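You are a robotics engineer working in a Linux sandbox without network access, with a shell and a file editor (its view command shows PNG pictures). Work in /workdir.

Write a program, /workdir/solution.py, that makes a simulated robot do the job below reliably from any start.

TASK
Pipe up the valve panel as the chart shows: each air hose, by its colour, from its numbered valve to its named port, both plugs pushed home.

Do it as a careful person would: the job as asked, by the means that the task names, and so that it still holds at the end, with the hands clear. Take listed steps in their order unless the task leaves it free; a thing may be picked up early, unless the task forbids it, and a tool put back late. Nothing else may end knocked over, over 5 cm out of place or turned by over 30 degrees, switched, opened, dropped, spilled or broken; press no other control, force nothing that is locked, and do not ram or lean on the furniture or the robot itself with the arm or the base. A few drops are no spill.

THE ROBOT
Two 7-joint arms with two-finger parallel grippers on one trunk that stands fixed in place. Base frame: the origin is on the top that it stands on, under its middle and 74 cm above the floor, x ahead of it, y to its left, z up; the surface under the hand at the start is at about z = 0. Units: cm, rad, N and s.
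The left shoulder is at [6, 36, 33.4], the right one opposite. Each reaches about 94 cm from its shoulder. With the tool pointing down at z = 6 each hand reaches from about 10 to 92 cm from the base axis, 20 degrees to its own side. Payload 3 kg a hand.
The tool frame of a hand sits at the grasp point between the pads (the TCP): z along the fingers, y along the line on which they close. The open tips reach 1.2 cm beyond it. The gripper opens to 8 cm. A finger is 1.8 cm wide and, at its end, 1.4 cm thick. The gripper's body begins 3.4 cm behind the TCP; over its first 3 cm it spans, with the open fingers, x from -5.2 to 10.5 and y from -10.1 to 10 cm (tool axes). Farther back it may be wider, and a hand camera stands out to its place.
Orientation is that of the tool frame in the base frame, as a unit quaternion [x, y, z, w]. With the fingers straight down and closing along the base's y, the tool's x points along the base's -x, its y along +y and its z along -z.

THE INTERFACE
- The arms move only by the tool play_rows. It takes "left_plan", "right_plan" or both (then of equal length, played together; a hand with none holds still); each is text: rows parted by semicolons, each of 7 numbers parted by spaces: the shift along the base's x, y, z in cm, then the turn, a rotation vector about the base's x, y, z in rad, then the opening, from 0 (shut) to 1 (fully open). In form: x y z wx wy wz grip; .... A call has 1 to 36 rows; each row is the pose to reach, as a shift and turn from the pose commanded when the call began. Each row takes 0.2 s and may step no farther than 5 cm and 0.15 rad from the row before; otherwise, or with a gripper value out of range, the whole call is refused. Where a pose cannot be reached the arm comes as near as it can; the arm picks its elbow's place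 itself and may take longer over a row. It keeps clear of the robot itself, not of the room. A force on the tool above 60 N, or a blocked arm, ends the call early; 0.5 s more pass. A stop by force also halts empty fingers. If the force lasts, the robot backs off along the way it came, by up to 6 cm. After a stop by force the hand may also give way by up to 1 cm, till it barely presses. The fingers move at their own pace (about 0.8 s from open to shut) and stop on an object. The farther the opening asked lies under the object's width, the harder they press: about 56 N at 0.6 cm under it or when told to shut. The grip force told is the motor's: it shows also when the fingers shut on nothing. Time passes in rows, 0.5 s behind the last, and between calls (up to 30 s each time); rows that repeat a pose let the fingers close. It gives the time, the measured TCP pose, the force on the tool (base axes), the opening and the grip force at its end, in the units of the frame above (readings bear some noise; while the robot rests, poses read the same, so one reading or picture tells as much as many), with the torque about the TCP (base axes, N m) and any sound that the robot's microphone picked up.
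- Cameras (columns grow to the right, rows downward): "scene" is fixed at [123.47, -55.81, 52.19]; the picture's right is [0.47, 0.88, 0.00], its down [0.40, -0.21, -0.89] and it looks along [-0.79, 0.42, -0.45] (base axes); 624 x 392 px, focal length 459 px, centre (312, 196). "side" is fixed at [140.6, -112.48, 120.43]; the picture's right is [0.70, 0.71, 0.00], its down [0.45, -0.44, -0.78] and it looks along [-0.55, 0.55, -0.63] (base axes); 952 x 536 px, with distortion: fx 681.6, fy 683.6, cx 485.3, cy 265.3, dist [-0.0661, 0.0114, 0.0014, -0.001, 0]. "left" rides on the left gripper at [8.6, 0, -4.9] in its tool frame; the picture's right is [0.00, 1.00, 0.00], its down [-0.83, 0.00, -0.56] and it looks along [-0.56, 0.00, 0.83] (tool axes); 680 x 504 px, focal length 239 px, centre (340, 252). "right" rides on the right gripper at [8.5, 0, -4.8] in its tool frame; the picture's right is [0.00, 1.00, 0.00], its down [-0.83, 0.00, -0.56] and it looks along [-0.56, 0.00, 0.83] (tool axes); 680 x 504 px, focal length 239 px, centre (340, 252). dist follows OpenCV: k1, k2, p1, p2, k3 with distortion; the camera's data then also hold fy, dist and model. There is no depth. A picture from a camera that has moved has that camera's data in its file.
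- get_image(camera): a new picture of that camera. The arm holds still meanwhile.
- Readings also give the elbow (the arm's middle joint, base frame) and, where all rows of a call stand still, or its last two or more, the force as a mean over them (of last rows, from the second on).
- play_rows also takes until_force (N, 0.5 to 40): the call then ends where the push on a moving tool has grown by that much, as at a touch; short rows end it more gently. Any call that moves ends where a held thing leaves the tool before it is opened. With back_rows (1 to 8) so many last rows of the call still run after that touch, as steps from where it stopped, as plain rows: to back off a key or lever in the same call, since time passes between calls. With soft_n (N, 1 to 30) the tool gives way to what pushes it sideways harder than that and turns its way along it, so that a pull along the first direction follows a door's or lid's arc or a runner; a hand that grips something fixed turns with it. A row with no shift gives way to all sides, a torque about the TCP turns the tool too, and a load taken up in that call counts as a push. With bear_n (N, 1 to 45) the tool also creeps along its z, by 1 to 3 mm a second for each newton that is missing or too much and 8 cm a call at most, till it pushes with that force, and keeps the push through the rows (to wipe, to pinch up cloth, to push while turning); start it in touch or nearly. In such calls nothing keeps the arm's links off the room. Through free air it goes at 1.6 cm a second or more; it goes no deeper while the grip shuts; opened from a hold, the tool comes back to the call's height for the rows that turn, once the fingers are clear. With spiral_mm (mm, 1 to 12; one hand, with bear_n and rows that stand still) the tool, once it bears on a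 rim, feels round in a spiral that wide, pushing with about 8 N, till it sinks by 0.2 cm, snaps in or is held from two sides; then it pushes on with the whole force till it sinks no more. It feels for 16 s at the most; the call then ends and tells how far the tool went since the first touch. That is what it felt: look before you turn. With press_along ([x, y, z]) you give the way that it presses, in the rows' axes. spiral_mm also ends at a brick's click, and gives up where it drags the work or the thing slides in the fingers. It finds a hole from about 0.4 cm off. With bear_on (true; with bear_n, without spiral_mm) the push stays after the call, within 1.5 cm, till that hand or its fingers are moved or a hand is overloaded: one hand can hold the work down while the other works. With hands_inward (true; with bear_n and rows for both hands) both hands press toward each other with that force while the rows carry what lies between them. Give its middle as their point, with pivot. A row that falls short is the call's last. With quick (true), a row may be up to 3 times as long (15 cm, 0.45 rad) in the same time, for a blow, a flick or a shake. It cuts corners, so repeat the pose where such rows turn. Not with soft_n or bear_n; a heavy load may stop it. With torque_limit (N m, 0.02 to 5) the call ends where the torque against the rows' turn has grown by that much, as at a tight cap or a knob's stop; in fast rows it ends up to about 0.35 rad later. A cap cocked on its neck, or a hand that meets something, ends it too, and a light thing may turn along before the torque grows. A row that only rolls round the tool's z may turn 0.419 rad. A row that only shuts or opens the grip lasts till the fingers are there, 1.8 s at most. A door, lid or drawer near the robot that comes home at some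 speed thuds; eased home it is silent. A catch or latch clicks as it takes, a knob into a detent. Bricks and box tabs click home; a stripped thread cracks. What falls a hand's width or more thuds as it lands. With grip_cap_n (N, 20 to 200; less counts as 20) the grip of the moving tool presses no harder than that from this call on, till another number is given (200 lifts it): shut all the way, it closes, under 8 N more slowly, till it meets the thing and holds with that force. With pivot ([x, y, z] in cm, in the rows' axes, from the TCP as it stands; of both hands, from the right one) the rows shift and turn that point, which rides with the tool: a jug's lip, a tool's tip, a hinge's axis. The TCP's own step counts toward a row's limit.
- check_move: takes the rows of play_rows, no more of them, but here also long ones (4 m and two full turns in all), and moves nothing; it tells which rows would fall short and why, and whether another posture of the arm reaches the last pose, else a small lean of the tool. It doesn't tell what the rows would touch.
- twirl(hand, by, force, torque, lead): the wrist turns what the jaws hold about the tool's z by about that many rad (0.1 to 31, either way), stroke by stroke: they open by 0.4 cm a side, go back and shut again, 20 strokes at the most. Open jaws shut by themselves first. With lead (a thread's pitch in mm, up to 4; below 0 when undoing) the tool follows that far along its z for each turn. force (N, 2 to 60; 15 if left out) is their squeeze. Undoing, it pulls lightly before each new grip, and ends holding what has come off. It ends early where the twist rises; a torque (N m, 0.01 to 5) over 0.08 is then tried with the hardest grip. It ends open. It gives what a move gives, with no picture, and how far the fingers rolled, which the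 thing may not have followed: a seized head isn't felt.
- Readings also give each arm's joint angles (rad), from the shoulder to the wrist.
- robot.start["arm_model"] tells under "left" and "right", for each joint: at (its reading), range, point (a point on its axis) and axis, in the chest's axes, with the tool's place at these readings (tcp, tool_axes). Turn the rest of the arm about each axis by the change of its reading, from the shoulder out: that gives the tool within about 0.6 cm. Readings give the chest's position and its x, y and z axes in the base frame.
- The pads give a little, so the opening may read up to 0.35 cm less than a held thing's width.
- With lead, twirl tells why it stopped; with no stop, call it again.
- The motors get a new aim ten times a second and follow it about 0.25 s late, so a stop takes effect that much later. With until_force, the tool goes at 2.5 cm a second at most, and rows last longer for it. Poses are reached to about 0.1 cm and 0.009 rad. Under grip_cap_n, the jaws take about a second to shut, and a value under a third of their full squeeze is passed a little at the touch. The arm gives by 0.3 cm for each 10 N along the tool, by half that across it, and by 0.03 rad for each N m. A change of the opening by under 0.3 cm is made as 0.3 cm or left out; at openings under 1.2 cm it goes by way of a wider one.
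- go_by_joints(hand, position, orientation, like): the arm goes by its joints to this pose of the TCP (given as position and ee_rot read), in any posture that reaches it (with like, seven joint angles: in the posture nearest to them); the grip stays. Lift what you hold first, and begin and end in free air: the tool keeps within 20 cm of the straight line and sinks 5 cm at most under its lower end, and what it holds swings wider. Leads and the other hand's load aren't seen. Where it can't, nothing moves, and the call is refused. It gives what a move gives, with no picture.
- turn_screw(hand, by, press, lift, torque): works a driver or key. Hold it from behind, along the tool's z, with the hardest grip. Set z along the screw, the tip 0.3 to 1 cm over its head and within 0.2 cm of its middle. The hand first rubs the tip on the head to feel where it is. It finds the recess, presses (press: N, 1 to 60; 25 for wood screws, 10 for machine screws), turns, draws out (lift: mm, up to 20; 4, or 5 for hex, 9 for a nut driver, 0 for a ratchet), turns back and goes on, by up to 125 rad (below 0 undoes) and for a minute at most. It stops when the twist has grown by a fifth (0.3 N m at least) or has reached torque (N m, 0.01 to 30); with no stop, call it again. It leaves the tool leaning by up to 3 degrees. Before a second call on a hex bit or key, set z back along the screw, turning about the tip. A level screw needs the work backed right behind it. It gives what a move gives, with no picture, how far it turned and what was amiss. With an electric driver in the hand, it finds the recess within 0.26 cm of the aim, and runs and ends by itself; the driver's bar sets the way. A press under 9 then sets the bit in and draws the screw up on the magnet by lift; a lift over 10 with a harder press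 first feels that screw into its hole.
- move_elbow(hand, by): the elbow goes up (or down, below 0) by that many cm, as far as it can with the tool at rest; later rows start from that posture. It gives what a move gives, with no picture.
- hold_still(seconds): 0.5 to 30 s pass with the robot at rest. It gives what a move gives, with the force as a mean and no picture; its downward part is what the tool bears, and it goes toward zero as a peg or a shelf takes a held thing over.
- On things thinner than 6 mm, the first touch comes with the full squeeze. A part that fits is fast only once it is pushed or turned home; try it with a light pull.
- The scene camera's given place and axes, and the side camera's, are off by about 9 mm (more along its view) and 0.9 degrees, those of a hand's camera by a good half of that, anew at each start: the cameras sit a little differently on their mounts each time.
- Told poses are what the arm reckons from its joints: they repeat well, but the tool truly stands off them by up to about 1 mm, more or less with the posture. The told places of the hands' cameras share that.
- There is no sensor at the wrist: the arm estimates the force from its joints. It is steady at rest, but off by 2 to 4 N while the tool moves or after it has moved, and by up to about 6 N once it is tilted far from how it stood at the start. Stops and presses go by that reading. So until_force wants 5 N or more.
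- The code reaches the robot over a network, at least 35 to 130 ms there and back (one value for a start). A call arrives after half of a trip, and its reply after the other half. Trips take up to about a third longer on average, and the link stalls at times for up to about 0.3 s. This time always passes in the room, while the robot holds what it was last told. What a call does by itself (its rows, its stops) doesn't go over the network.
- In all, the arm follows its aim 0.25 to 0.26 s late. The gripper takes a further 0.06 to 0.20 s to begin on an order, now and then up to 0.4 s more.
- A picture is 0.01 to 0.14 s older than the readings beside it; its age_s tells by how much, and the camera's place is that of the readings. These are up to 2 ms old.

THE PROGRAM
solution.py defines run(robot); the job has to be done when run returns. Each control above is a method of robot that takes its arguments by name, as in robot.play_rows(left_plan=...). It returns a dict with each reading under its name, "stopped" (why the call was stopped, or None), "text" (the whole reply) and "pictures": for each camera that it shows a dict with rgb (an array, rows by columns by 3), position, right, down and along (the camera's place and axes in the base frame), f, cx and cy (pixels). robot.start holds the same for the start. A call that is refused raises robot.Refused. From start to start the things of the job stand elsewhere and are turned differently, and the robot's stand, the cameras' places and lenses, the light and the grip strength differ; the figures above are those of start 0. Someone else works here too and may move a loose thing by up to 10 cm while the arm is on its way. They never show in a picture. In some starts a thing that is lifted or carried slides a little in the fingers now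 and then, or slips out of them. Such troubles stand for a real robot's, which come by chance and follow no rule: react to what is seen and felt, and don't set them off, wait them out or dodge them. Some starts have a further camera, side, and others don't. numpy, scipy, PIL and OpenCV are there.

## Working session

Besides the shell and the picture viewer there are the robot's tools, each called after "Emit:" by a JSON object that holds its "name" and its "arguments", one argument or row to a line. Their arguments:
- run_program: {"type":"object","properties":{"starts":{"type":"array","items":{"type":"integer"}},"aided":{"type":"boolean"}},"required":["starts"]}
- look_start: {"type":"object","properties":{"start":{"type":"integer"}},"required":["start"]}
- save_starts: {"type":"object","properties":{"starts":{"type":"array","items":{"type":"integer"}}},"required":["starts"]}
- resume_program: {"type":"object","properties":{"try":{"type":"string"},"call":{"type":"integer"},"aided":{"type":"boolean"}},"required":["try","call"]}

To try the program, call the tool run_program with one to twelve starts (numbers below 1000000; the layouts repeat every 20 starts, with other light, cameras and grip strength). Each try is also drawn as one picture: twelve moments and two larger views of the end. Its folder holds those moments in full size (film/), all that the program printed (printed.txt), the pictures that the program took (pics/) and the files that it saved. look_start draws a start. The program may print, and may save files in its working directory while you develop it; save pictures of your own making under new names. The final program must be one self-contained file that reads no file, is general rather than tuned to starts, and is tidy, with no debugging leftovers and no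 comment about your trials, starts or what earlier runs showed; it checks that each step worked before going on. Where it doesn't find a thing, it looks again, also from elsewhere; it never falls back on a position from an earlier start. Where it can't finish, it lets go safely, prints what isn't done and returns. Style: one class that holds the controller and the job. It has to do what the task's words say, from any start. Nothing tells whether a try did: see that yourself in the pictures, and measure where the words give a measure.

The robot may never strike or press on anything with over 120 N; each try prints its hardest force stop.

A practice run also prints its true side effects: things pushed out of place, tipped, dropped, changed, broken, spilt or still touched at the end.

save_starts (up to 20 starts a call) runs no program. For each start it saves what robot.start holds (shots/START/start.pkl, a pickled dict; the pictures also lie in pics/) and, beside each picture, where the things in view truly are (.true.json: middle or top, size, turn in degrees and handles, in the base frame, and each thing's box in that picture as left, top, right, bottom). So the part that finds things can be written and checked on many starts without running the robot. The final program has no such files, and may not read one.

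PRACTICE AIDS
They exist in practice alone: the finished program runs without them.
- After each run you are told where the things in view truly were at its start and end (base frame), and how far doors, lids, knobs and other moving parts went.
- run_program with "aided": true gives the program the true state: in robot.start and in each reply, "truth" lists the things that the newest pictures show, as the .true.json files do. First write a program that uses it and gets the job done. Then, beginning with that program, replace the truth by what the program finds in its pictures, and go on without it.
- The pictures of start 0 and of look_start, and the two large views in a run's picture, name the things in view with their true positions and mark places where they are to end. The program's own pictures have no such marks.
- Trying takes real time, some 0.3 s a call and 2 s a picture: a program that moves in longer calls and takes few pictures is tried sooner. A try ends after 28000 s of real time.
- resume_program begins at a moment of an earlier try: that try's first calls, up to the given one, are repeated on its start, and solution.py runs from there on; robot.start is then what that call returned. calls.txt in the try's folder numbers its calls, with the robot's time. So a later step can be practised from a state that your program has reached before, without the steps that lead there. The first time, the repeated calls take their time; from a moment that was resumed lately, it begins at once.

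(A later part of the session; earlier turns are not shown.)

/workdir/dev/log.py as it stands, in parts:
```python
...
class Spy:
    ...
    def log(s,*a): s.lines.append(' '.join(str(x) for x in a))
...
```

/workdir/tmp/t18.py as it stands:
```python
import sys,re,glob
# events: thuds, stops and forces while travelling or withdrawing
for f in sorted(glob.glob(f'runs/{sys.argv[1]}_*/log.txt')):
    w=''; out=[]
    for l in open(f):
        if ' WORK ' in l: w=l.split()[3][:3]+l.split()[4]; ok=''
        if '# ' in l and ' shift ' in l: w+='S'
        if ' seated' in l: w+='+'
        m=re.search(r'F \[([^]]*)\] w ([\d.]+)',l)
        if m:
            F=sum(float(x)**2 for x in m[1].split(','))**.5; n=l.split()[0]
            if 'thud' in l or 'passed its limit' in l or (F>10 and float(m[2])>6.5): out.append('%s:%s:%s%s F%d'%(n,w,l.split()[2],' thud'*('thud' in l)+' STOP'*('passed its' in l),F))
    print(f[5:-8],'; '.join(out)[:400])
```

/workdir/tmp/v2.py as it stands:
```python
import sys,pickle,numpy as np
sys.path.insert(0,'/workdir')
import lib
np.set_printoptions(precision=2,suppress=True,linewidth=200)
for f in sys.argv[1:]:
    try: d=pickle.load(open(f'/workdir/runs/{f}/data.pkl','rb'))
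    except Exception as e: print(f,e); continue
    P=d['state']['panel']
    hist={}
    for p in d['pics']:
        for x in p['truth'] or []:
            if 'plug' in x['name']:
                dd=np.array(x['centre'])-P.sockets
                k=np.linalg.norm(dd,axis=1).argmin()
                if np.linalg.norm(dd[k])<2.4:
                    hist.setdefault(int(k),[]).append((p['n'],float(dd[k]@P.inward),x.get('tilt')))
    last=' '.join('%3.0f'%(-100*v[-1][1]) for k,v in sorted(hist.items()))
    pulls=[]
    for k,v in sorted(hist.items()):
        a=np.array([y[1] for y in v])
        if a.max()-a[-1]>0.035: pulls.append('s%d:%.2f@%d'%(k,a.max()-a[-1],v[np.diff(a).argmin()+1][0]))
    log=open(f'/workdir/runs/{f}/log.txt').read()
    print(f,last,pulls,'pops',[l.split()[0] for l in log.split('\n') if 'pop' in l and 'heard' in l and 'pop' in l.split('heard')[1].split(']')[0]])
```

Emit:
{"name": "run_program", "arguments": {
  "starts": [210,219,220,221,222,223,224,225,229,231],
  "aided": true
}}

```text
start 210: the program ran to its end; ended at 2343 s after 1057 calls; force stops 0; side effects: none; picture: runs/024_start210/film.png
truly, at the start (base frame, cm): blue air hose middle [32.3, 18.3, -0.1]; blue hose plug middle [36.7, 49.7, 0.3], turned -179.0 degrees; blue hose plug middle [27.9, -13.1, 0.3], turned 93.0 degrees; red air hose middle [21.5, 27.9, -0.1]; red hose plug middle [32.4, 57.5, 0.3], turned -32.0 degrees; red hose plug middle [10.6, -1.8, 0.3], turned 85.0 degrees; yellow air hose middle [45.1, 24.1, 0.0]; yellow hose plug middle [47.4, 55.0, 0.3], turned -179.0 degrees; yellow hose plug middle [34.9, -5.5, 0.3], turned -112.0 degrees; green air hose middle [26.3, 10.6, 0.1]; green hose plug middle [29.4, 40.4, 0.3],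 turned 32.0 degrees; green hose plug middle [11.8, -16.3, 0.3], turned 138.0 degrees; black air hose middle [38.2, 9.7, -0.1]; black hose plug middle [41.7, 40.5, 0.3], turned -20.0 degrees; black hose plug middle [31.4, -20.1, 0.3], turned 30.0 degrees; white air hose middle [20.5, 23.1, 0.1]
truly, at the end (base frame, cm): blue air hose middle [35.7, 24.9, 1.1]; blue hose plug middle [50.8, 45.7, 3.5], turned -83.0 degrees; blue hose plug middle [44.9, 3.5, 3.5], turned 168.0 degrees; red air hose middle [33.3, 26.8, 1.5]; red hose plug middle [50.2, 41.5, 3.5], turned -37.0 degrees; red hose plug middle [46.0, 11.8, 3.5], turned 123.0 degrees; yellow air hose middle [33.1, 21.1, 1.4]; yellow hose plug middle [49.6, 37.3, 3.5], turned -97.0 degrees; yellow hose plug middle [45.5, 7.6, 3.5], turned -98.0 degrees; green air hose middle [32.9, 15.7, 1.4]; green hose plug middle [49.0, 33.2, 3.5], turned 67.0 degrees; green hose plug middle [43.7, -4.9, 3.5], turned 87.0 degrees; black air hose middle [32.9, 19.8, 1.6]; black hose plug middle [48.4, 29.0, 3.5], turned 82.0 degrees; black hose plug middle [44.3, -0.7, 3.5], turned 88.0 degrees; white air hose middle [32.5, 9.7, 1.7]
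seated 14 rounds 45 cpu 101

start 219: the program ran to its end; ended at 1973 s after 855 calls; force stops 0; side effects: none; picture: runs/024_start219/film.png
truly, at the start (base frame, cm): blue air hose middle [36.4, -12.9, 0.2]; blue hose plug middle [10.6, 0.8, 0.5], turned 31.0 degrees; blue hose plug middle [66.9, -19.7, 0.5], turned -37.0 degrees; red air hose middle [37.9, -30.5, 0.2]; red hose plug middle [10.9, -16.0, 0.5], turned 52.0 degrees; red hose plug middle [68.6, -35.6, 0.5], turned -119.0 degrees; yellow air hose middle [46.3, -8.0, 0.2]; yellow hose plug middle [17.7, 4.6, 0.5], turned 104.0 degrees; yellow hose plug middle [75.6, -11.2, 0.5], turned -47.0 degrees; green air hose middle [52.9, -20.4, 0.2]; green hose plug middle [22.0, -14.0, 0.5], turned -132.0 degrees; green hose plug middle [83.9, -25.0, 0.5], turned -100.0 degrees; black air hose middle [58.9, -6.3, 0.2]; black hose plug middle [28.7, 1.8, 0.5], turned -166.0 degrees; black hose plug middle [89.3, -13.1, 0.5], turned 88.0 degrees; white air hose middle [51.7, -26.0, 0.2]
truly, at the end (base frame, cm): blue air hose middle [45.2, -9.6, 1.3]; blue hose plug middle [22.7, 5.1, 3.8], turned 158.0 degrees; blue hose plug middle [64.4, -3.4, 3.8], turned -21.0 degrees; red air hose middle [39.3, -13.4, 1.6]; red hose plug middle [26.8, 4.3, 3.8], turned 26.0 degrees; red hose plug middle [56.2, -1.7, 3.8], turned -66.0 degrees; yellow air hose middle [47.3, -13.4, 1.6]; yellow hose plug middle [30.9, 3.5, 3.8], turned 16.0 degrees; yellow hose plug middle [60.3, -2.5, 3.8], turned -79.0 degrees; green air hose middle [52.3, -14.3, 1.1]; green hose plug middle [35.0, 2.6, 3.8], turned 111.0 degrees; green hose plug middle [72.6, -5.0, 3.8], turned -72.0 degrees;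 black air hose middle [51.3, -15.7, 1.5]; black hose plug middle [39.1, 1.8, 3.8], turned 8.0 degrees; black hose plug middle [68.5, -4.2, 3.8], turned -116.0 degrees; white air hose middle [57.0, -14.7, 2.3]
seated 14 rounds 26 cpu 75

start 220: the program ran to its end; ended at 1783 s after 805 calls; force stops 0; side effects: none; picture: runs/024_start220/film.png
truly, at the start (base frame, cm): blue air hose middle [56.6, -13.9, 0.4]; blue hose plug middle [28.0, -7.7, 1.2], turned 85.0 degrees; blue hose plug middle [86.0, -17.0, 0.7], turned 40.0 degrees; red air hose middle [42.5, -22.5, 0.3]; red hose plug middle [11.4, -16.2, 0.7], turned -172.0 degrees; red hose plug middle [73.6, -28.7, 0.7], turned 168.0 degrees; yellow air hose middle [40.8, 1.4, 0.3]; yellow hose plug middle [9.6, 4.9, 0.7], turned -108.0 degrees; yellow hose plug middle [72.0, -4.1, 0.7], turned -159.0 degrees; green air hose middle [47.0, -19.6, 0.3]; green hose plug middle [15.8, -15.8, 0.7], turned -39.0 degrees; green hose plug middle [77.7, -19.9, 0.7], turned -73.0 degrees; black air hose middle [52.0, -5.5, 0.3]; black hose plug middle [21.6, 2.1, 0.7], turned 107.0 degrees; black hose plug middle [83.4, -6.8, 0.7], turned -171.0 degrees; white air hose middle [48.1, -23.1, 0.5]
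truly, at the end (base frame, cm): blue air hose middle [43.4, -9.5, 1.3]; blue hose plug middle [23.9, 6.0, 4.0], turned 15.0 degrees; blue hose plug middle [65.9, -1.3, 4.0], turned -81.0 degrees; red air hose middle [39.9, -11.8, 1.7]; red hose plug middle [28.0, 5.3, 4.0], turned 127.0 degrees; red hose plug middle [57.6, 0.2, 4.0], turned -17.0 degrees; yellow air hose middle [47.8, -12.6, 1.7]; yellow hose plug middle [32.2, 4.6, 4.0], turned 170.0 degrees; yellow hose plug middle [61.7, -0.6, 4.0], turned 170.0 degrees; green air hose middle [53.9, -12.9, 2.1]; green hose plug middle [36.3, 3.8, 4.0], turned -48.0 degrees; green hose plug middle [74.2, -2.7, 4.0], turned -91.0 degrees; black air hose middle [53.0, -13.9, 1.5]; black hose plug middle [40.4, 3.1, 4.0], turned 99.0 degrees; black hose plug middle [70.0, -2.0, 4.0], turned -168.0 degrees; white air hose middle [59.8, -13.7, 2.0]
seated 14 rounds 37 cpu 75

start 221: the program ran to its end; ended at 1808 s after 854 calls; force stops 0; side effects: none; picture: runs/024_start221/film.png
truly, at the start (base frame, cm): blue air hose middle [33.5, -12.4, -0.5]; blue hose plug middle [25.5, 18.3, -0.2], turned 130.0 degrees; blue hose plug middle [41.4, -43.1, -0.2], turned -56.0 degrees; red air hose middle [23.7, -12.4, -0.4]; red hose plug middle [10.8, 15.9, -0.2], turned -77.0 degrees; red hose plug middle [33.6, -42.5, -0.2], turned 122.0 degrees; yellow air hose middle [38.9, 2.7, -0.5]; yellow hose plug middle [36.4, 34.3, -0.2], turned -35.0 degrees; yellow hose plug middle [41.4, -28.8, -0.2], turned 170.0 degrees; green air hose middle [23.6, -6.7, -0.4]; green hose plug middle [21.1, 24.1, -0.2], turned -74.0 degrees; green hose plug middle [27.7, -36.4, -0.2], turned -147.0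 degrees; black air hose middle [33.5, -5.9, -0.4]; black hose plug middle [30.9, 25.3, -0.2], turned -12.0 degrees; black hose plug middle [38.7, -37.1, -0.2], turned -84.0 degrees; white air hose middle [19.4, -5.6, -0.5]
truly, at the end (base frame, cm): blue air hose middle [29.7, 1.5, 0.6]; blue hose plug middle [39.2, 25.5, 3.1], turned 55.0 degrees; blue hose plug middle [43.5, -16.8, 3.1], turned -102.0 degrees; red air hose middle [26.3, 4.6, 1.0]; red hose plug middle [39.6, 21.4, 3.1], turned -37.0 degrees; red hose plug middle [42.7, -8.5, 3.1], turned -87.0 degrees; yellow air hose middle [29.4, 2.8, 0.9]; yellow hose plug middle [40.0, 17.2, 3.1], turned 82.0 degrees; yellow hose plug middle [43.1, -12.7, 3.1], turned -107.0 degrees; green air hose middle [29.0, -7.3, 0.8]; green hose plug middle [40.5, 13.0, 3.1], turned 39.0 degrees; green hose plug middle [44.4, -25.2, 3.1], turned -89.0 degrees; black air hose middle [29.8, -9.8, 0.9]; black hose plug middle [40.9, 8.8, 3.1], turned 55.0 degrees; black hose plug middle [44.0, -21.0, 3.1], turned -164.0 degrees; white air hose middle [30.0, -15.5, 1.1]
seated 14 rounds 25 cpu 73

start 222: the program ran to its end; ended at 2467 s after 1125 calls; force stops 0; side effects: none; picture: runs/024_start222/film.png
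truly, at the start (base frame, cm): blue air hose middle [35.1, 18.4, 0.4]; blue hose plug middle [45.3, 48.1, 0.6], turned -105.0 degrees; blue hose plug middle [22.5, -10.3, 0.6], turned -112.0 degrees; red air hose middle [22.3, 22.6, 0.3]; red hose plug middle [29.4, 53.4, 0.6], turned 96.0 degrees; red hose plug middle [12.9, -7.6, 0.6], turned 44.0 degrees; yellow air hose middle [37.5, 1.5, 0.3]; yellow hose plug middle [47.3, 31.6, 0.6], turned 41.0 degrees; yellow hose plug middle [27.6, -28.7, 0.6], turned 113.0 degrees; green air hose middle [29.9, 10.2, 0.3]; green hose plug middle [35.4, 41.1, 0.6], turned -22.0 degrees; green hose plug middle [23.8, -20.2, 0.6], turned -31.0 degrees; black air hose middle [37.7, 14.1, 0.7]; black hose plug middle [45.3, 44.4, 0.6], turned 39.0 degrees; black hose plug middle [34.2, -16.8, 0.6], turned 140.0 degrees; white air hose middle [19.9, 10.2, 0.5]
truly, at the end (base frame, cm): blue air hose middle [35.4, 18.7, 1.9]; blue hose plug middle [51.5, 37.4, 3.9], turned -47.0 degrees; blue hose plug middle [43.6, -4.5, 3.9], turned 132.0 degrees; red air hose middle [33.8, 23.0, 1.9]; red hose plug middle [50.7, 33.3, 3.9], turned -66.0 degrees; red hose plug middle [45.2, 3.8, 3.9], turned 102.0 degrees; yellow air hose middle [34.9, 14.7, 1.9]; yellow hose plug middle [49.9, 29.1, 3.9], turned -34.0 degrees; yellow hose plug middle [44.4, -0.3, 3.9], turned 177.0 degrees; green air hose middle [32.2, 7.4, 2.1]; green hose plug middle [49.1, 25.0, 3.9], turned 71.0 degrees; green hose plug middle [42.1, -12.7, 3.9], turned 169.0 degrees; black air hose middle [32.2, 8.7, 3.3]; black hose plug middle [48.4, 20.9, 3.9], turned -95.0 degrees; black hose plug middle [42.9, -8.6, 4.0], turned -100.0 degrees; white air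 hose middle [33.5, -1.3, 3.6]
seated 14 rounds 39 cpu 101

start 223: the program ran to its end; ended at 2156 s after 992 calls; force stops 0; side effects: none; picture: runs/024_start223/film.png
truly, at the start (base frame, cm): blue air hose middle [29.0, -16.5, -0.2]; blue hose plug middle [25.8, 13.9, 0.1], turned -161.0 degrees; blue hose plug middle [37.8, -46.7, 0.1], turned -12.0 degrees; red air hose middle [18.8, 10.0, -0.3]; red hose plug middle [24.0, 41.0, 0.1], turned -178.0 degrees; red hose plug middle [17.1, -20.9, 0.1], turned 170.0 degrees; yellow air hose middle [36.0, 7.3, -0.2]; yellow hose plug middle [41.4, 38.6, 0.1], turned 36.0 degrees; yellow hose plug middle [28.5, -23.4, 0.1], turned -112.0 degrees; green air hose middle [28.5, 4.3, -0.3]; green hose plug middle [32.6, 34.8, 0.1], turned -38.0 degrees; green hose plug middle [23.4, -26.5, 0.1], turned 161.0 degrees; black air hose middle [38.2, -4.4, -0.2]; black hose plug middle [35.1, 23.9, 0.1], turned -49.0 degrees; black hose plug middle [37.2, -33.9, 0.1], turned -145.0 degrees; white air hose middle [22.5, -6.2, -0.3]
truly, at the end (base frame, cm): blue air hose middle [30.4, 3.8, 1.3]; blue hose plug middle [44.5, 24.8, 3.3], turned -94.0 degrees; blue hose plug middle [41.0, -17.7, 3.3], turned 136.0 degrees; red air hose middle [29.1, 2.2, 1.6]; red hose plug middle [44.2, 20.6, 3.3], turned -89.0 degrees; red hose plug middle [41.7, -9.3, 3.3], turned 86.0 degrees; yellow air hose middle [28.9, 1.7, 0.8]; yellow hose plug middle [43.8, 16.4, 3.3], turned 78.0 degrees; yellow hose plug middle [41.4, -13.5, 3.3], turned 95.0 degrees; green air hose middle [28.5, -4.8, 1.7]; green hose plug middle [43.5, 12.2, 3.3], turned 35.0 degrees; green hose plug middle [40.3, -26.0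, 3.3], turned 151.0 degrees; black air hose middle [34.3, -1.1, 2.3]; black hose plug middle [43.1, 8.1, 3.4], turned -95.0 degrees; black hose plug middle [40.7, -21.9, 3.3], turned 129.0 degrees; white air hose middle [28.4, -13.4, 1.2]
seated 14 rounds 31 cpu 104

start 224: the program ran to its end; ended at 1875 s after 865 calls; force stops 0; side effects: none; picture: runs/024_start224/film.png
truly, at the start (base frame, cm): blue air hose middle [42.8, -12.0, 0.0]; blue hose plug middle [72.8, -22.4, 0.3], turned 10.0 degrees; blue hose plug middle [12.8, -1.7, 0.3], turned 0.0 degrees; red air hose middle [45.9, 4.4, 0.0]; red hose plug middle [77.3, 1.6, 0.3], turned 65.0 degrees; red hose plug middle [15.1, 11.3, 0.3], turned -31.0 degrees; yellow air hose middle [63.5, -16.8, 0.2]; yellow hose plug middle [91.4, -29.5, 0.3], turned -18.0 degrees; yellow hose plug middle [32.7, -15.0, 0.3], turned -172.0 degrees; green air hose middle [61.1, -5.3, 0.3]; green hose plug middle [91.1, -15.5, 0.3], turned 30.0 degrees; black air hose middle [49.4, -12.8, 0.2]; black hose plug middle [80.1, -17.8, 0.3], turned -90.0 degrees; black hose plug middle [18.3, -7.7, 0.3], turned 36.0 degrees; white air hose middle [46.4, 0.3, 0.0]; white hose plug middle [77.9, -3.5, 0.3], turned 88.0 degrees
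truly, at the end (base frame, cm): blue air hose middle [59.7, -11.5, 1.8]; blue hose plug middle [80.3, -26.5, 3.6], turned -13.0 degrees; blue hose plug middle [38.8, -17.1, 3.6], turned -12.0 degrees; red air hose middle [59.2, -10.5, 2.4]; red hose plug middle [76.2, -25.6, 3.6], turned 168.0 degrees; red hose plug middle [46.9, -19.0, 3.6], turned 149.0 degrees; yellow air hose middle [57.5, -10.2, 2.6]; yellow hose plug middle [72.1, -24.6, 3.6], turned 167.0 degrees; yellow hose plug middle [42.8, -18.0, 3.6], turned -22.0 degrees; green air hose middle [53.1, -7.5, 1.2]; green hose plug middle [68.0, -23.7, 3.6], turned -173.0 degrees; green hose plug middle [30.6, -15.3, 3.6], turned 125.0 degrees; black air hose middle [48.1, -5.6, 1.5]; black hose plug middle [63.9, -22.8, 3.6], turned -23.0 degrees; black hose plug middle [34.7, -16.2, 3.6], turned 156.0 degrees; white air hose middle [44.5, -4.5, 1.3]
seated 14 rounds 28 cpu 78

start 225: the program ran to its end; ended at 1450 s after 671 calls; force stops 0; side effects: none; picture: runs/024_start225/film.png
truly, at the start (base frame, cm): blue air hose middle [39.0, -15.0, -0.4]; blue hose plug middle [7.8, -9.9, -0.1], turned 170.0 degrees; blue hose plug middle [69.8, -21.8, -0.1], turned -116.0 degrees; red air hose middle [50.5, -32.7, -0.4]; red hose plug middle [25.4, -15.7, 0.0], turned -33.0 degrees; red hose plug middle [78.4, -34.3, -0.1], turned -84.0 degrees; yellow air hose middle [54.0, -11.1, -0.4]; yellow hose plug middle [24.9, -1.3, -0.1], turned 32.0 degrees; yellow hose plug middle [83.8, -17.7, -0.1], turned 53.0 degrees; green air hose middle [48.3, -17.2, -0.3]; green hose plug middle [17.4, -10.6, -0.1], turned 177.0 degrees; green hose plug middle [79.1, -24.6, -0.1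], turned -153.0 degrees; black air hose middle [42.6, -4.6, -0.4]; black hose plug middle [13.3, 3.0, -0.1], turned -73.0 degrees; black hose plug middle [72.3, -8.7, -0.1], turned -93.0 degrees; white air hose middle [44.9, -23.6, -0.4]
truly, at the end (base frame, cm): blue air hose middle [39.8, -12.1, 1.7]; blue hose plug middle [19.5, 5.1, 3.2], turned 168.0 degrees; blue hose plug middle [61.0, -4.7, 3.2], turned -14.0 degrees; red air hose middle [37.0, -12.3, 1.5]; red hose plug middle [23.6, 4.1, 3.2], turned 112.0 degrees; red hose plug middle [52.8, -2.7, 3.2], turned -86.0 degrees; yellow air hose middle [43.7, -13.3, 0.9]; yellow hose plug middle [56.9, -3.7, 3.2], turned -22.0 degrees; green air hose middle [49.1, -15.0, 1.1]; green hose plug middle [69.2, -6.6, 3.2], turned -77.0 degrees; black air hose middle [47.5, -15.8, 1.8]; black hose plug middle [65.1, -5.6, 3.2], turned -13.0 degrees; white air hose middle [53.8, -16.6, 1.5]; white hose plug middle [40.0, 0.3, 3.2], turned -21.0 degrees; white hose plug middle [77.3, -8.5, 3.2], turned -118.0 degrees; orange air hose middle [55.6, -17.3, 0.8]
seated 14 rounds 16 cpu 37

start 229: the program ran to its end; ended at 1820 s after 809 calls; force stops 0; side effects: none; picture: runs/024_start229/film.png
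truly, at the start (base frame, cm): blue air hose middle [31.9, 2.5, -0.3]; blue hose plug middle [21.2, 27.9, 0.1], turned -118.0 degrees; blue hose plug middle [36.6, -27.2, 0.1], turned -141.0 degrees; red air hose middle [18.9, -6.8, -0.2]; red hose plug middle [9.2, 23.1, 0.1], turned 82.0 degrees; red hose plug middle [26.3, -36.8, 0.1], turned -3.0 degrees; yellow air hose middle [34.9, -0.7, -0.3]; yellow hose plug middle [34.7, 30.5, 0.1], turned 40.0 degrees; yellow hose plug middle [39.9, -31.0, 0.1], turned -144.0 degrees; green air hose middle [31.9, -19.8, -0.3]; green hose plug middle [24.5, 11.1, 0.1], turned 99.0 degrees; green hose plug middle [39.4, -50.5, 0.1], turned 100.0 degrees; black air hose middle [41.4, -7.4, -0.3]; black hose plug middle [36.6, 23.9, 0.1], turned 167.0 degrees; black hose plug middle [46.3, -38.8, 0.1], turned 96.0 degrees; white air hose middle [21.3, -9.3, -0.3]
truly, at the end (base frame, cm): blue air hose middle [32.3, -0.7, 0.7]; blue hose plug middle [40.0, 22.6, 3.3], turned 98.0 degrees; blue hose plug middle [46.9, -19.4, 3.3], turned 123.0 degrees; red air hose middle [31.1, -3.2, 1.4]; red hose plug middle [40.6, 18.4, 3.3], turned 64.0 degrees; red hose plug middle [45.6, -11.1, 3.3], turned 128.0 degrees; yellow air hose middle [31.6, -6.7, 1.8]; yellow hose plug middle [41.3, 14.3, 3.3], turned 90.0 degrees; yellow hose plug middle [46.2, -15.3, 3.3], turned -141.0 degrees; green air hose middle [32.2, -12.1, 1.1]; green hose plug middle [42.0, 10.2, 3.3], turned 38.0 degrees; green hose plug middle [48.3, -27.7, 3.3], turned -109.0 degrees; black air hose middle [35.5, -16.1, 1.8]; black hose plug middle [42.7, 6.0, 3.3], turned -79.0 degrees; black hose plug middle [47.6, -23.6, 3.3], turned 100.0 degrees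; white air hose middle [35.5, -14.6, 1.7]
seated 14 rounds 22 cpu 68

start 231: the program ran to its end; ended at 1998 s after 918 calls; force stops 0; side effects: none; picture: runs/024_start231/film.png
truly, at the start (base frame, cm): blue air hose middle [35.6, -10.7, -0.4]; blue hose plug middle [6.2, -10.7, -0.2], turned -81.0 degrees; blue hose plug middle [65.6, -16.5, -0.2], turned 8.0 degrees; red air hose middle [46.6, -27.5, -0.5]; red hose plug middle [15.7, -26.3, -0.2], turned 21.0 degrees; red hose plug middle [76.3, -36.3, -0.2], turned -160.0 degrees; yellow air hose middle [41.9, -3.8, -0.5]; yellow hose plug middle [12.5, 7.6, -0.2], turned 176.0 degrees; yellow hose plug middle [72.0, -9.2, -0.2], turned -98.0 degrees; green air hose middle [50.4, -21.0, -0.5]; green hose plug middle [20.1, -13.6, -0.2], turned -143.0 degrees; green hose plug middle [81.2, -22.9, -0.2], turned -140.0 degrees; black air hose middle [51.4, -10.5, -0.5]; black hose plug middle [22.3, 1.2, -0.2], turned -94.0 degrees; black hose plug middle [81.1, -20.5, -0.2], turned 56.0 degrees; white air hose middle [44.6, -23.1, -0.3]
truly, at the end (base frame, cm): blue air hose middle [43.2, -12.1, 1.6]; blue hose plug middle [22.9, 5.2, 3.1], turned 167.0 degrees; blue hose plug middle [64.2, -5.0, 3.1], turned -85.0 degrees; red air hose middle [38.9, -14.1, 1.3]; red hose plug middle [26.9, 4.2, 3.1], turned -3.0 degrees; red hose plug middle [56.0, -3.0, 3.1], turned -135.0 degrees; yellow air hose middle [43.9, -13.7, 1.5]; yellow hose plug middle [31.0, 3.2, 3.1], turned 78.0 degrees; yellow hose plug middle [60.1, -4.0, 3.1], turned 166.0 degrees; green air hose middle [50.6, -15.7, 1.6]; green hose plug middle [35.1, 2.2, 3.1], turned 20.0 degrees; green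 hose plug middle [72.4, -7.0, 3.1], turned -140.0 degrees; black air hose middle [46.7, -14.5, 1.0]; black hose plug middle [39.2, 1.2, 3.1], turned 156.0 degrees; black hose plug middle [68.3, -6.0, 3.1], turned 171.0 degrees; white air hose middle [55.9, -15.5, 1.3]
seated 14 rounds 26 cpu 61
```

```bash
cd /workdir; python3 tmp/v2.py $(ls runs | grep ^024); python3 tmp/t18.py 024; for f in runs/024_*; do echo $f; python3 - $f <<'E'
import sys,re
out=[]
for l in open(sys.argv[1]+'/log.txt'):
    if l[0]!='#': continue
    w=re.sub(r'[\[\]()]',' ',l).split()[1:]
    if w[1]=='AGAIN': out.append('|'+w[2]+('N' if w[3]=='None' else ''))
    elif w[1]=='gripped': out.append('w%.1f s%.0f'%(float(w[2]),float(w[3])))
    elif w[1]=='pressed': out.append('F%.0f,%.0f,%.0f'%tuple(map(float,w[2:5])))
    elif w[1]=='went': out.append(w[2])
    elif out and w[1] in('snag','INSPECT','WORK'): out.append(' '.join(w[1:4]))
print(' '.join(out))
E
done
```

```text
024_start210  76  77  77  79  79  75  66  68  68  69 [] pops []
024_start219  84  80  76  82  78  78  74  80  76  73 [] pops []
024_start220  86  85  81  90  88  78  87  84  82  79 [] pops []
024_start221  81  83  86  80  83  80  83  85  79  82 [] pops []
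024_start222  81  84  86  89  83  83  86  88  81  84 ['s9:0.10@1080'] pops []
024_start223  75  71  77  73  80  79  75  81  77  83 [] pops []
024_start224  80  78  85  82  79  75  82  82  79  77 ['s8:0.08@550'] pops []
024_start225  77  80  74  77  81  73  76  80  73  77 [] pops []
024_start229  75  85  82  80  79  72  81  79  78  76 [] pops []
024_start231  75  77  76  75  74  81  80  79  78  77 [] pops []
024_start210 
024_start219 
024_start220 
024_start221 
024_start222 470:red7S:play F10; 780:bla10S:play F19; 781:bla10S:play F22; 782:bla10S:play F21; 912:bla10S:go_b thud F2
024_start223 
024_start224 
024_start225 
024_start229 
024_start231 492:yel8S:go_b thud F2
runs/024_start210
|0 w1.5 s-0 F-3,-22,5 0.69 |1 w1.5 s1 F-2,-22,7 0.69 |2 w1.5 s-0 F-5,-23,3 0.68 |3 w1.5 s-0 F-1,-23,3 0.69 |4 w1.3 s-3 F-5,-25,3 0.69 |5 w1.5 s-1 F-6,-33,7 0.70 |6 w1.5 s-2 F-3,-27,7 0.68 |7 w1.5 s1 F-6,-31,4 0.71 |8 w1.3 s-2 F-6,-25,1 0.73 |9 w1.5 s2 F-4,-26,7 0.73 snag 0 False |10 w1.5 s-0 F-6,-24,4 0.73 |11 w1.5 s-2 F-10,-29,6 0.78 |12 w1.5 s-2 F-12,-32,9 0.79 |13 w1.5 s-0 F-10,-29,8 0.78 INSPECT True 14 INSPECT True 14
runs/024_start219
|0 w1.5 s1 F1,-40,-1 0.00 |1 w1.5 s3 F1,-43,-5 0.08 |2 w1.5 s-2 F1,-43,-6 0.00 |3 w1.5 s-1 F3,-43,-6 0.05 |4 w1.5 s-1 F3,-41,-6 0.00 |5 w1.5 s-2 F5,-43,-6 0.04 |6 w1.5 s0 F7,-42,-7 -0.07 |7 w1.5 s1 F11,-41,-4 0.03 |8 w1.5 s0 F14,-42,-5 0.08 |9 w1.5 s0 F18,-42,-4 0.04 |10 w1.5 s-1 F-21,-43,10 -0.02 |11 w1.5 s-2 F-24,-44,7 0.05 |12 w1.3 s-2 F-27,-43,11 0.01 |13 w1.5 s-2 F-26,-43,10 -0.01 INSPECT True 14 INSPECT True 14
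runs/024_start220
|0 w1.4 s-3 F-1,-47,-7 0.02 |1 w1.4 s-2 F2,-45,-5 -0.01 |2 w1.5 s-1 F3,-45,-5 0.04 |3 w1.4 s-0 F5,-46,-6 -0.03 |4 w1.4 s-2 F10,-47,-5 -0.03 |5 w1.4 s0 F11,-46,-4 0.02 |6 w1.4 s-1 F11,-46,-7 -0.01 |7 w1.4 s-1 F14,-46,-6 0.03 |8 w1.4 s-0 F15,-45,-5 0.00 |9 w1.4 s-3 F16,-48,-7 0.01 |10 w1.4 s1 F-20,-46,8 0.06 |11 w1.4 s-0 F-25,-47,10 -0.10 |12 w1.4 s-1 F-26,-46,10 0.09 |13 w1.5 s0 F-31,-46,11 -0.04 INSPECT True 14 INSPECT True 14
runs/024_start221
|0 w1.5 s1 F21,-47,12 0.03 |1 w1.5 s3 F20,-47,12 0.02 |2 w1.5 s2 F19,-48,12 -0.06 |3 w1.5 s4 F15,-45,13 -0.06 |4 w1.5 s2 F12,-46,12 -0.07 |5 w1.5 s1 F7,-45,10 -0.03 |6 w1.5 s4 F9,-44,11 -0.03 |7 w1.4 s0 F4,-45,10 -0.04 |8 w1.5 s0 F6,-46,9 -0.01 |9 w1.5 s-1 F7,-44,11 0.03 |10 w1.5 s1 F6,-46,10 0.07 |11 w1.4 s3 F8,-45,10 0.06 |12 w1.4 s-1 F-23,-44,11 -0.07 |13 w1.5 s-1 F-28,-47,12 0.05 INSPECT True 14 INSPECT True 14
runs/024_start222
|0 w1.5 s-1 F-5,-42,7 -0.03 |1 w1.5 s-2 F-4,-40,7 0.04 |2 w1.5 s1 F-3,-42,6 -0.02 |3 w1.5 s-3 F-8,-40,5 0.19 |4 w1.5 s0 F-6,-42,4 0.06 |5 w1.5 s-1 F-11,-40,6 -0.06 |6 w1.5 s-2 F-12,-42,6 0.04 |7 w1.5 s-1 F-12,-42,7 0.01 |8 w1.5 s-2 F-14,-42,7 -0.04 |9 w1.5 s-0 F-14,-44,8 -0.07 |10 w1.3 s-1 F-16,-43,8 0.02 |11 w1.5 s-2 F-16,-41,8 -0.00 |12 w1.5 s1 F-16,-42,7 0.11 |13 w1.5 s-0 F-17,-43,9 0.02 INSPECT True 14 INSPECT True 14
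runs/024_start223
|0 w1.3 s-2 F14,-40,9 -0.05 |1 w1.5 s-3 F11,-38,8 0.13 |2 w1.5 s-5 F12,-41,10 0.05 |3 w1.5 s-1 F9,-38,7 0.17 |4 w1.3 s-1 F10,-42,8 0.01 |5 w1.5 s-2 F7,-40,9 0.01 |6 w1.5 s-3 F5,-41,10 -0.00 |7 w1.3 s-3 F0,-42,7 0.06 |8 w1.5 s-3 F3,-37,9 0.23 |9 w1.5 s-3 F-18,-40,7 0.28 |10 w1.5 s0 F-16,-40,6 0.03 |11 w1.5 s1 F-19,-40,7 0.08 |12 w1.3 s-1 F-21,-43,8 0.04 |13 w1.3 s-0 F10,-41,2 -0.09 INSPECT True 14 INSPECT True 14
runs/024_start224
|0 w1.5 s1 F-6,-28,1 0.46 |1 w1.4 s1 F-7,-32,0 0.35 |2 w1.3 s-1 F-8,-30,0 0.26 |3 w1.5 s2 F-3,-28,-2 0.38 |4 w1.5 s0 F-2,-30,0 0.45 |5 w1.5 s3 F1,-26,-5 0.63 |6 w1.5 s0 F-2,-26,-1 0.62 |7 w1.5 s-1 F-2,-27,0 0.46 |8 w1.5 s2 F3,-28,-4 0.48 |9 w1.5 s1 F3,-26,1 0.50 |10 w1.5 s1 F4,-27,0 0.60 |11 w1.5 s2 F5,-29,-1 0.41 |12 w1.5 s-2 F3,-27,0 0.63 |13 w1.5 s0 F4,-30,1 0.21 INSPECT True 14 INSPECT True 14
runs/024_start225
|0 w1.4 s1 F5,-46,5 0.10 |1 w1.5 s1 F3,-45,5 0.05 |2 w1.5 s1 F1,-46,6 -0.03 |3 w1.4 s1 F-1,-46,6 -0.04 |4 w1.4 s-1 F-6,-46,11 -0.04 |5 w1.5 s-0 F-7,-45,9 -0.00 |6 w1.4 s-2 F-8,-47,11 -0.04 |7 w1.4 s2 F-11,-46,10 0.03 |8 w1.4 s1 F-12,-47,10 -0.00 |9 w1.4 s-2 F14,-46,-7 0.09 |10 w1.4 s-2 F15,-46,-6 -0.01 |11 w1.4 s2 F-20,-48,8 0.02 |12 w1.5 s1 F-21,-46,9 0.04 |13 w1.4 s-1 F-24,-48,10 -0.02 INSPECT True 14 INSPECT True 14
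runs/024_start229
|0 w1.4 s-1 F12,-42,11 0.46 |1 w1.4 s1 F13,-36,10 0.63 |2 w1.4 s2 F10,-35,8 0.53 |3 w1.4 s2 F11,-37,12 0.55 |4 w1.3 s2 F8,-41,9 0.07 |5 w1.4 s2 F8,-35,10 0.54 |6 w1.4 s1 F3,-36,10 0.45 |7 w1.4 s-1 F2,-35,8 0.50 |8 w1.4 s2 F6,-37,13 0.47 |9 w1.4 s2 F7,-36,10 0.40 |10 w1.4 s2 F9,-41,6 0.52 |11 w1.4 s2 F5,-36,8 0.43 |12 w1.3 s1 F8,-43,8 0.13 |13 w1.5 s1 F4,-36,4 0.49 INSPECT True 14 INSPECT True 14
runs/024_start231
|0 w1.5 s4 F3,-46,-6 0.02 |1 w1.5 s2 F5,-45,-5 0.08 |2 w1.5 s2 F6,-45,-5 -0.05 |3 w1.5 s2 F10,-47,-6 0.08 |4 w1.5 s3 F10,-46,-8 0.03 |5 w1.5 s3 F10,-46,-5 0.04 |6 w1.5 s2 F12,-48,-6 -0.03 |7 w1.5 s3 F18,-46,-6 -0.01 |8 w1.3 s1 F18,-45,-7 0.06 |9 w1.5 s4 F17,-45,-3 -0.06 |10 w1.4 s-1 F-22,-46,10 0.01 |11 w1.5 s-3 F-25,-46,9 0.02 |12 w1.5 s-3 F-27,-46,14 0.05 |13 w1.5 s-3 F-30,-45,10 -0.02 INSPECT True 14 INSPECT True 14
```

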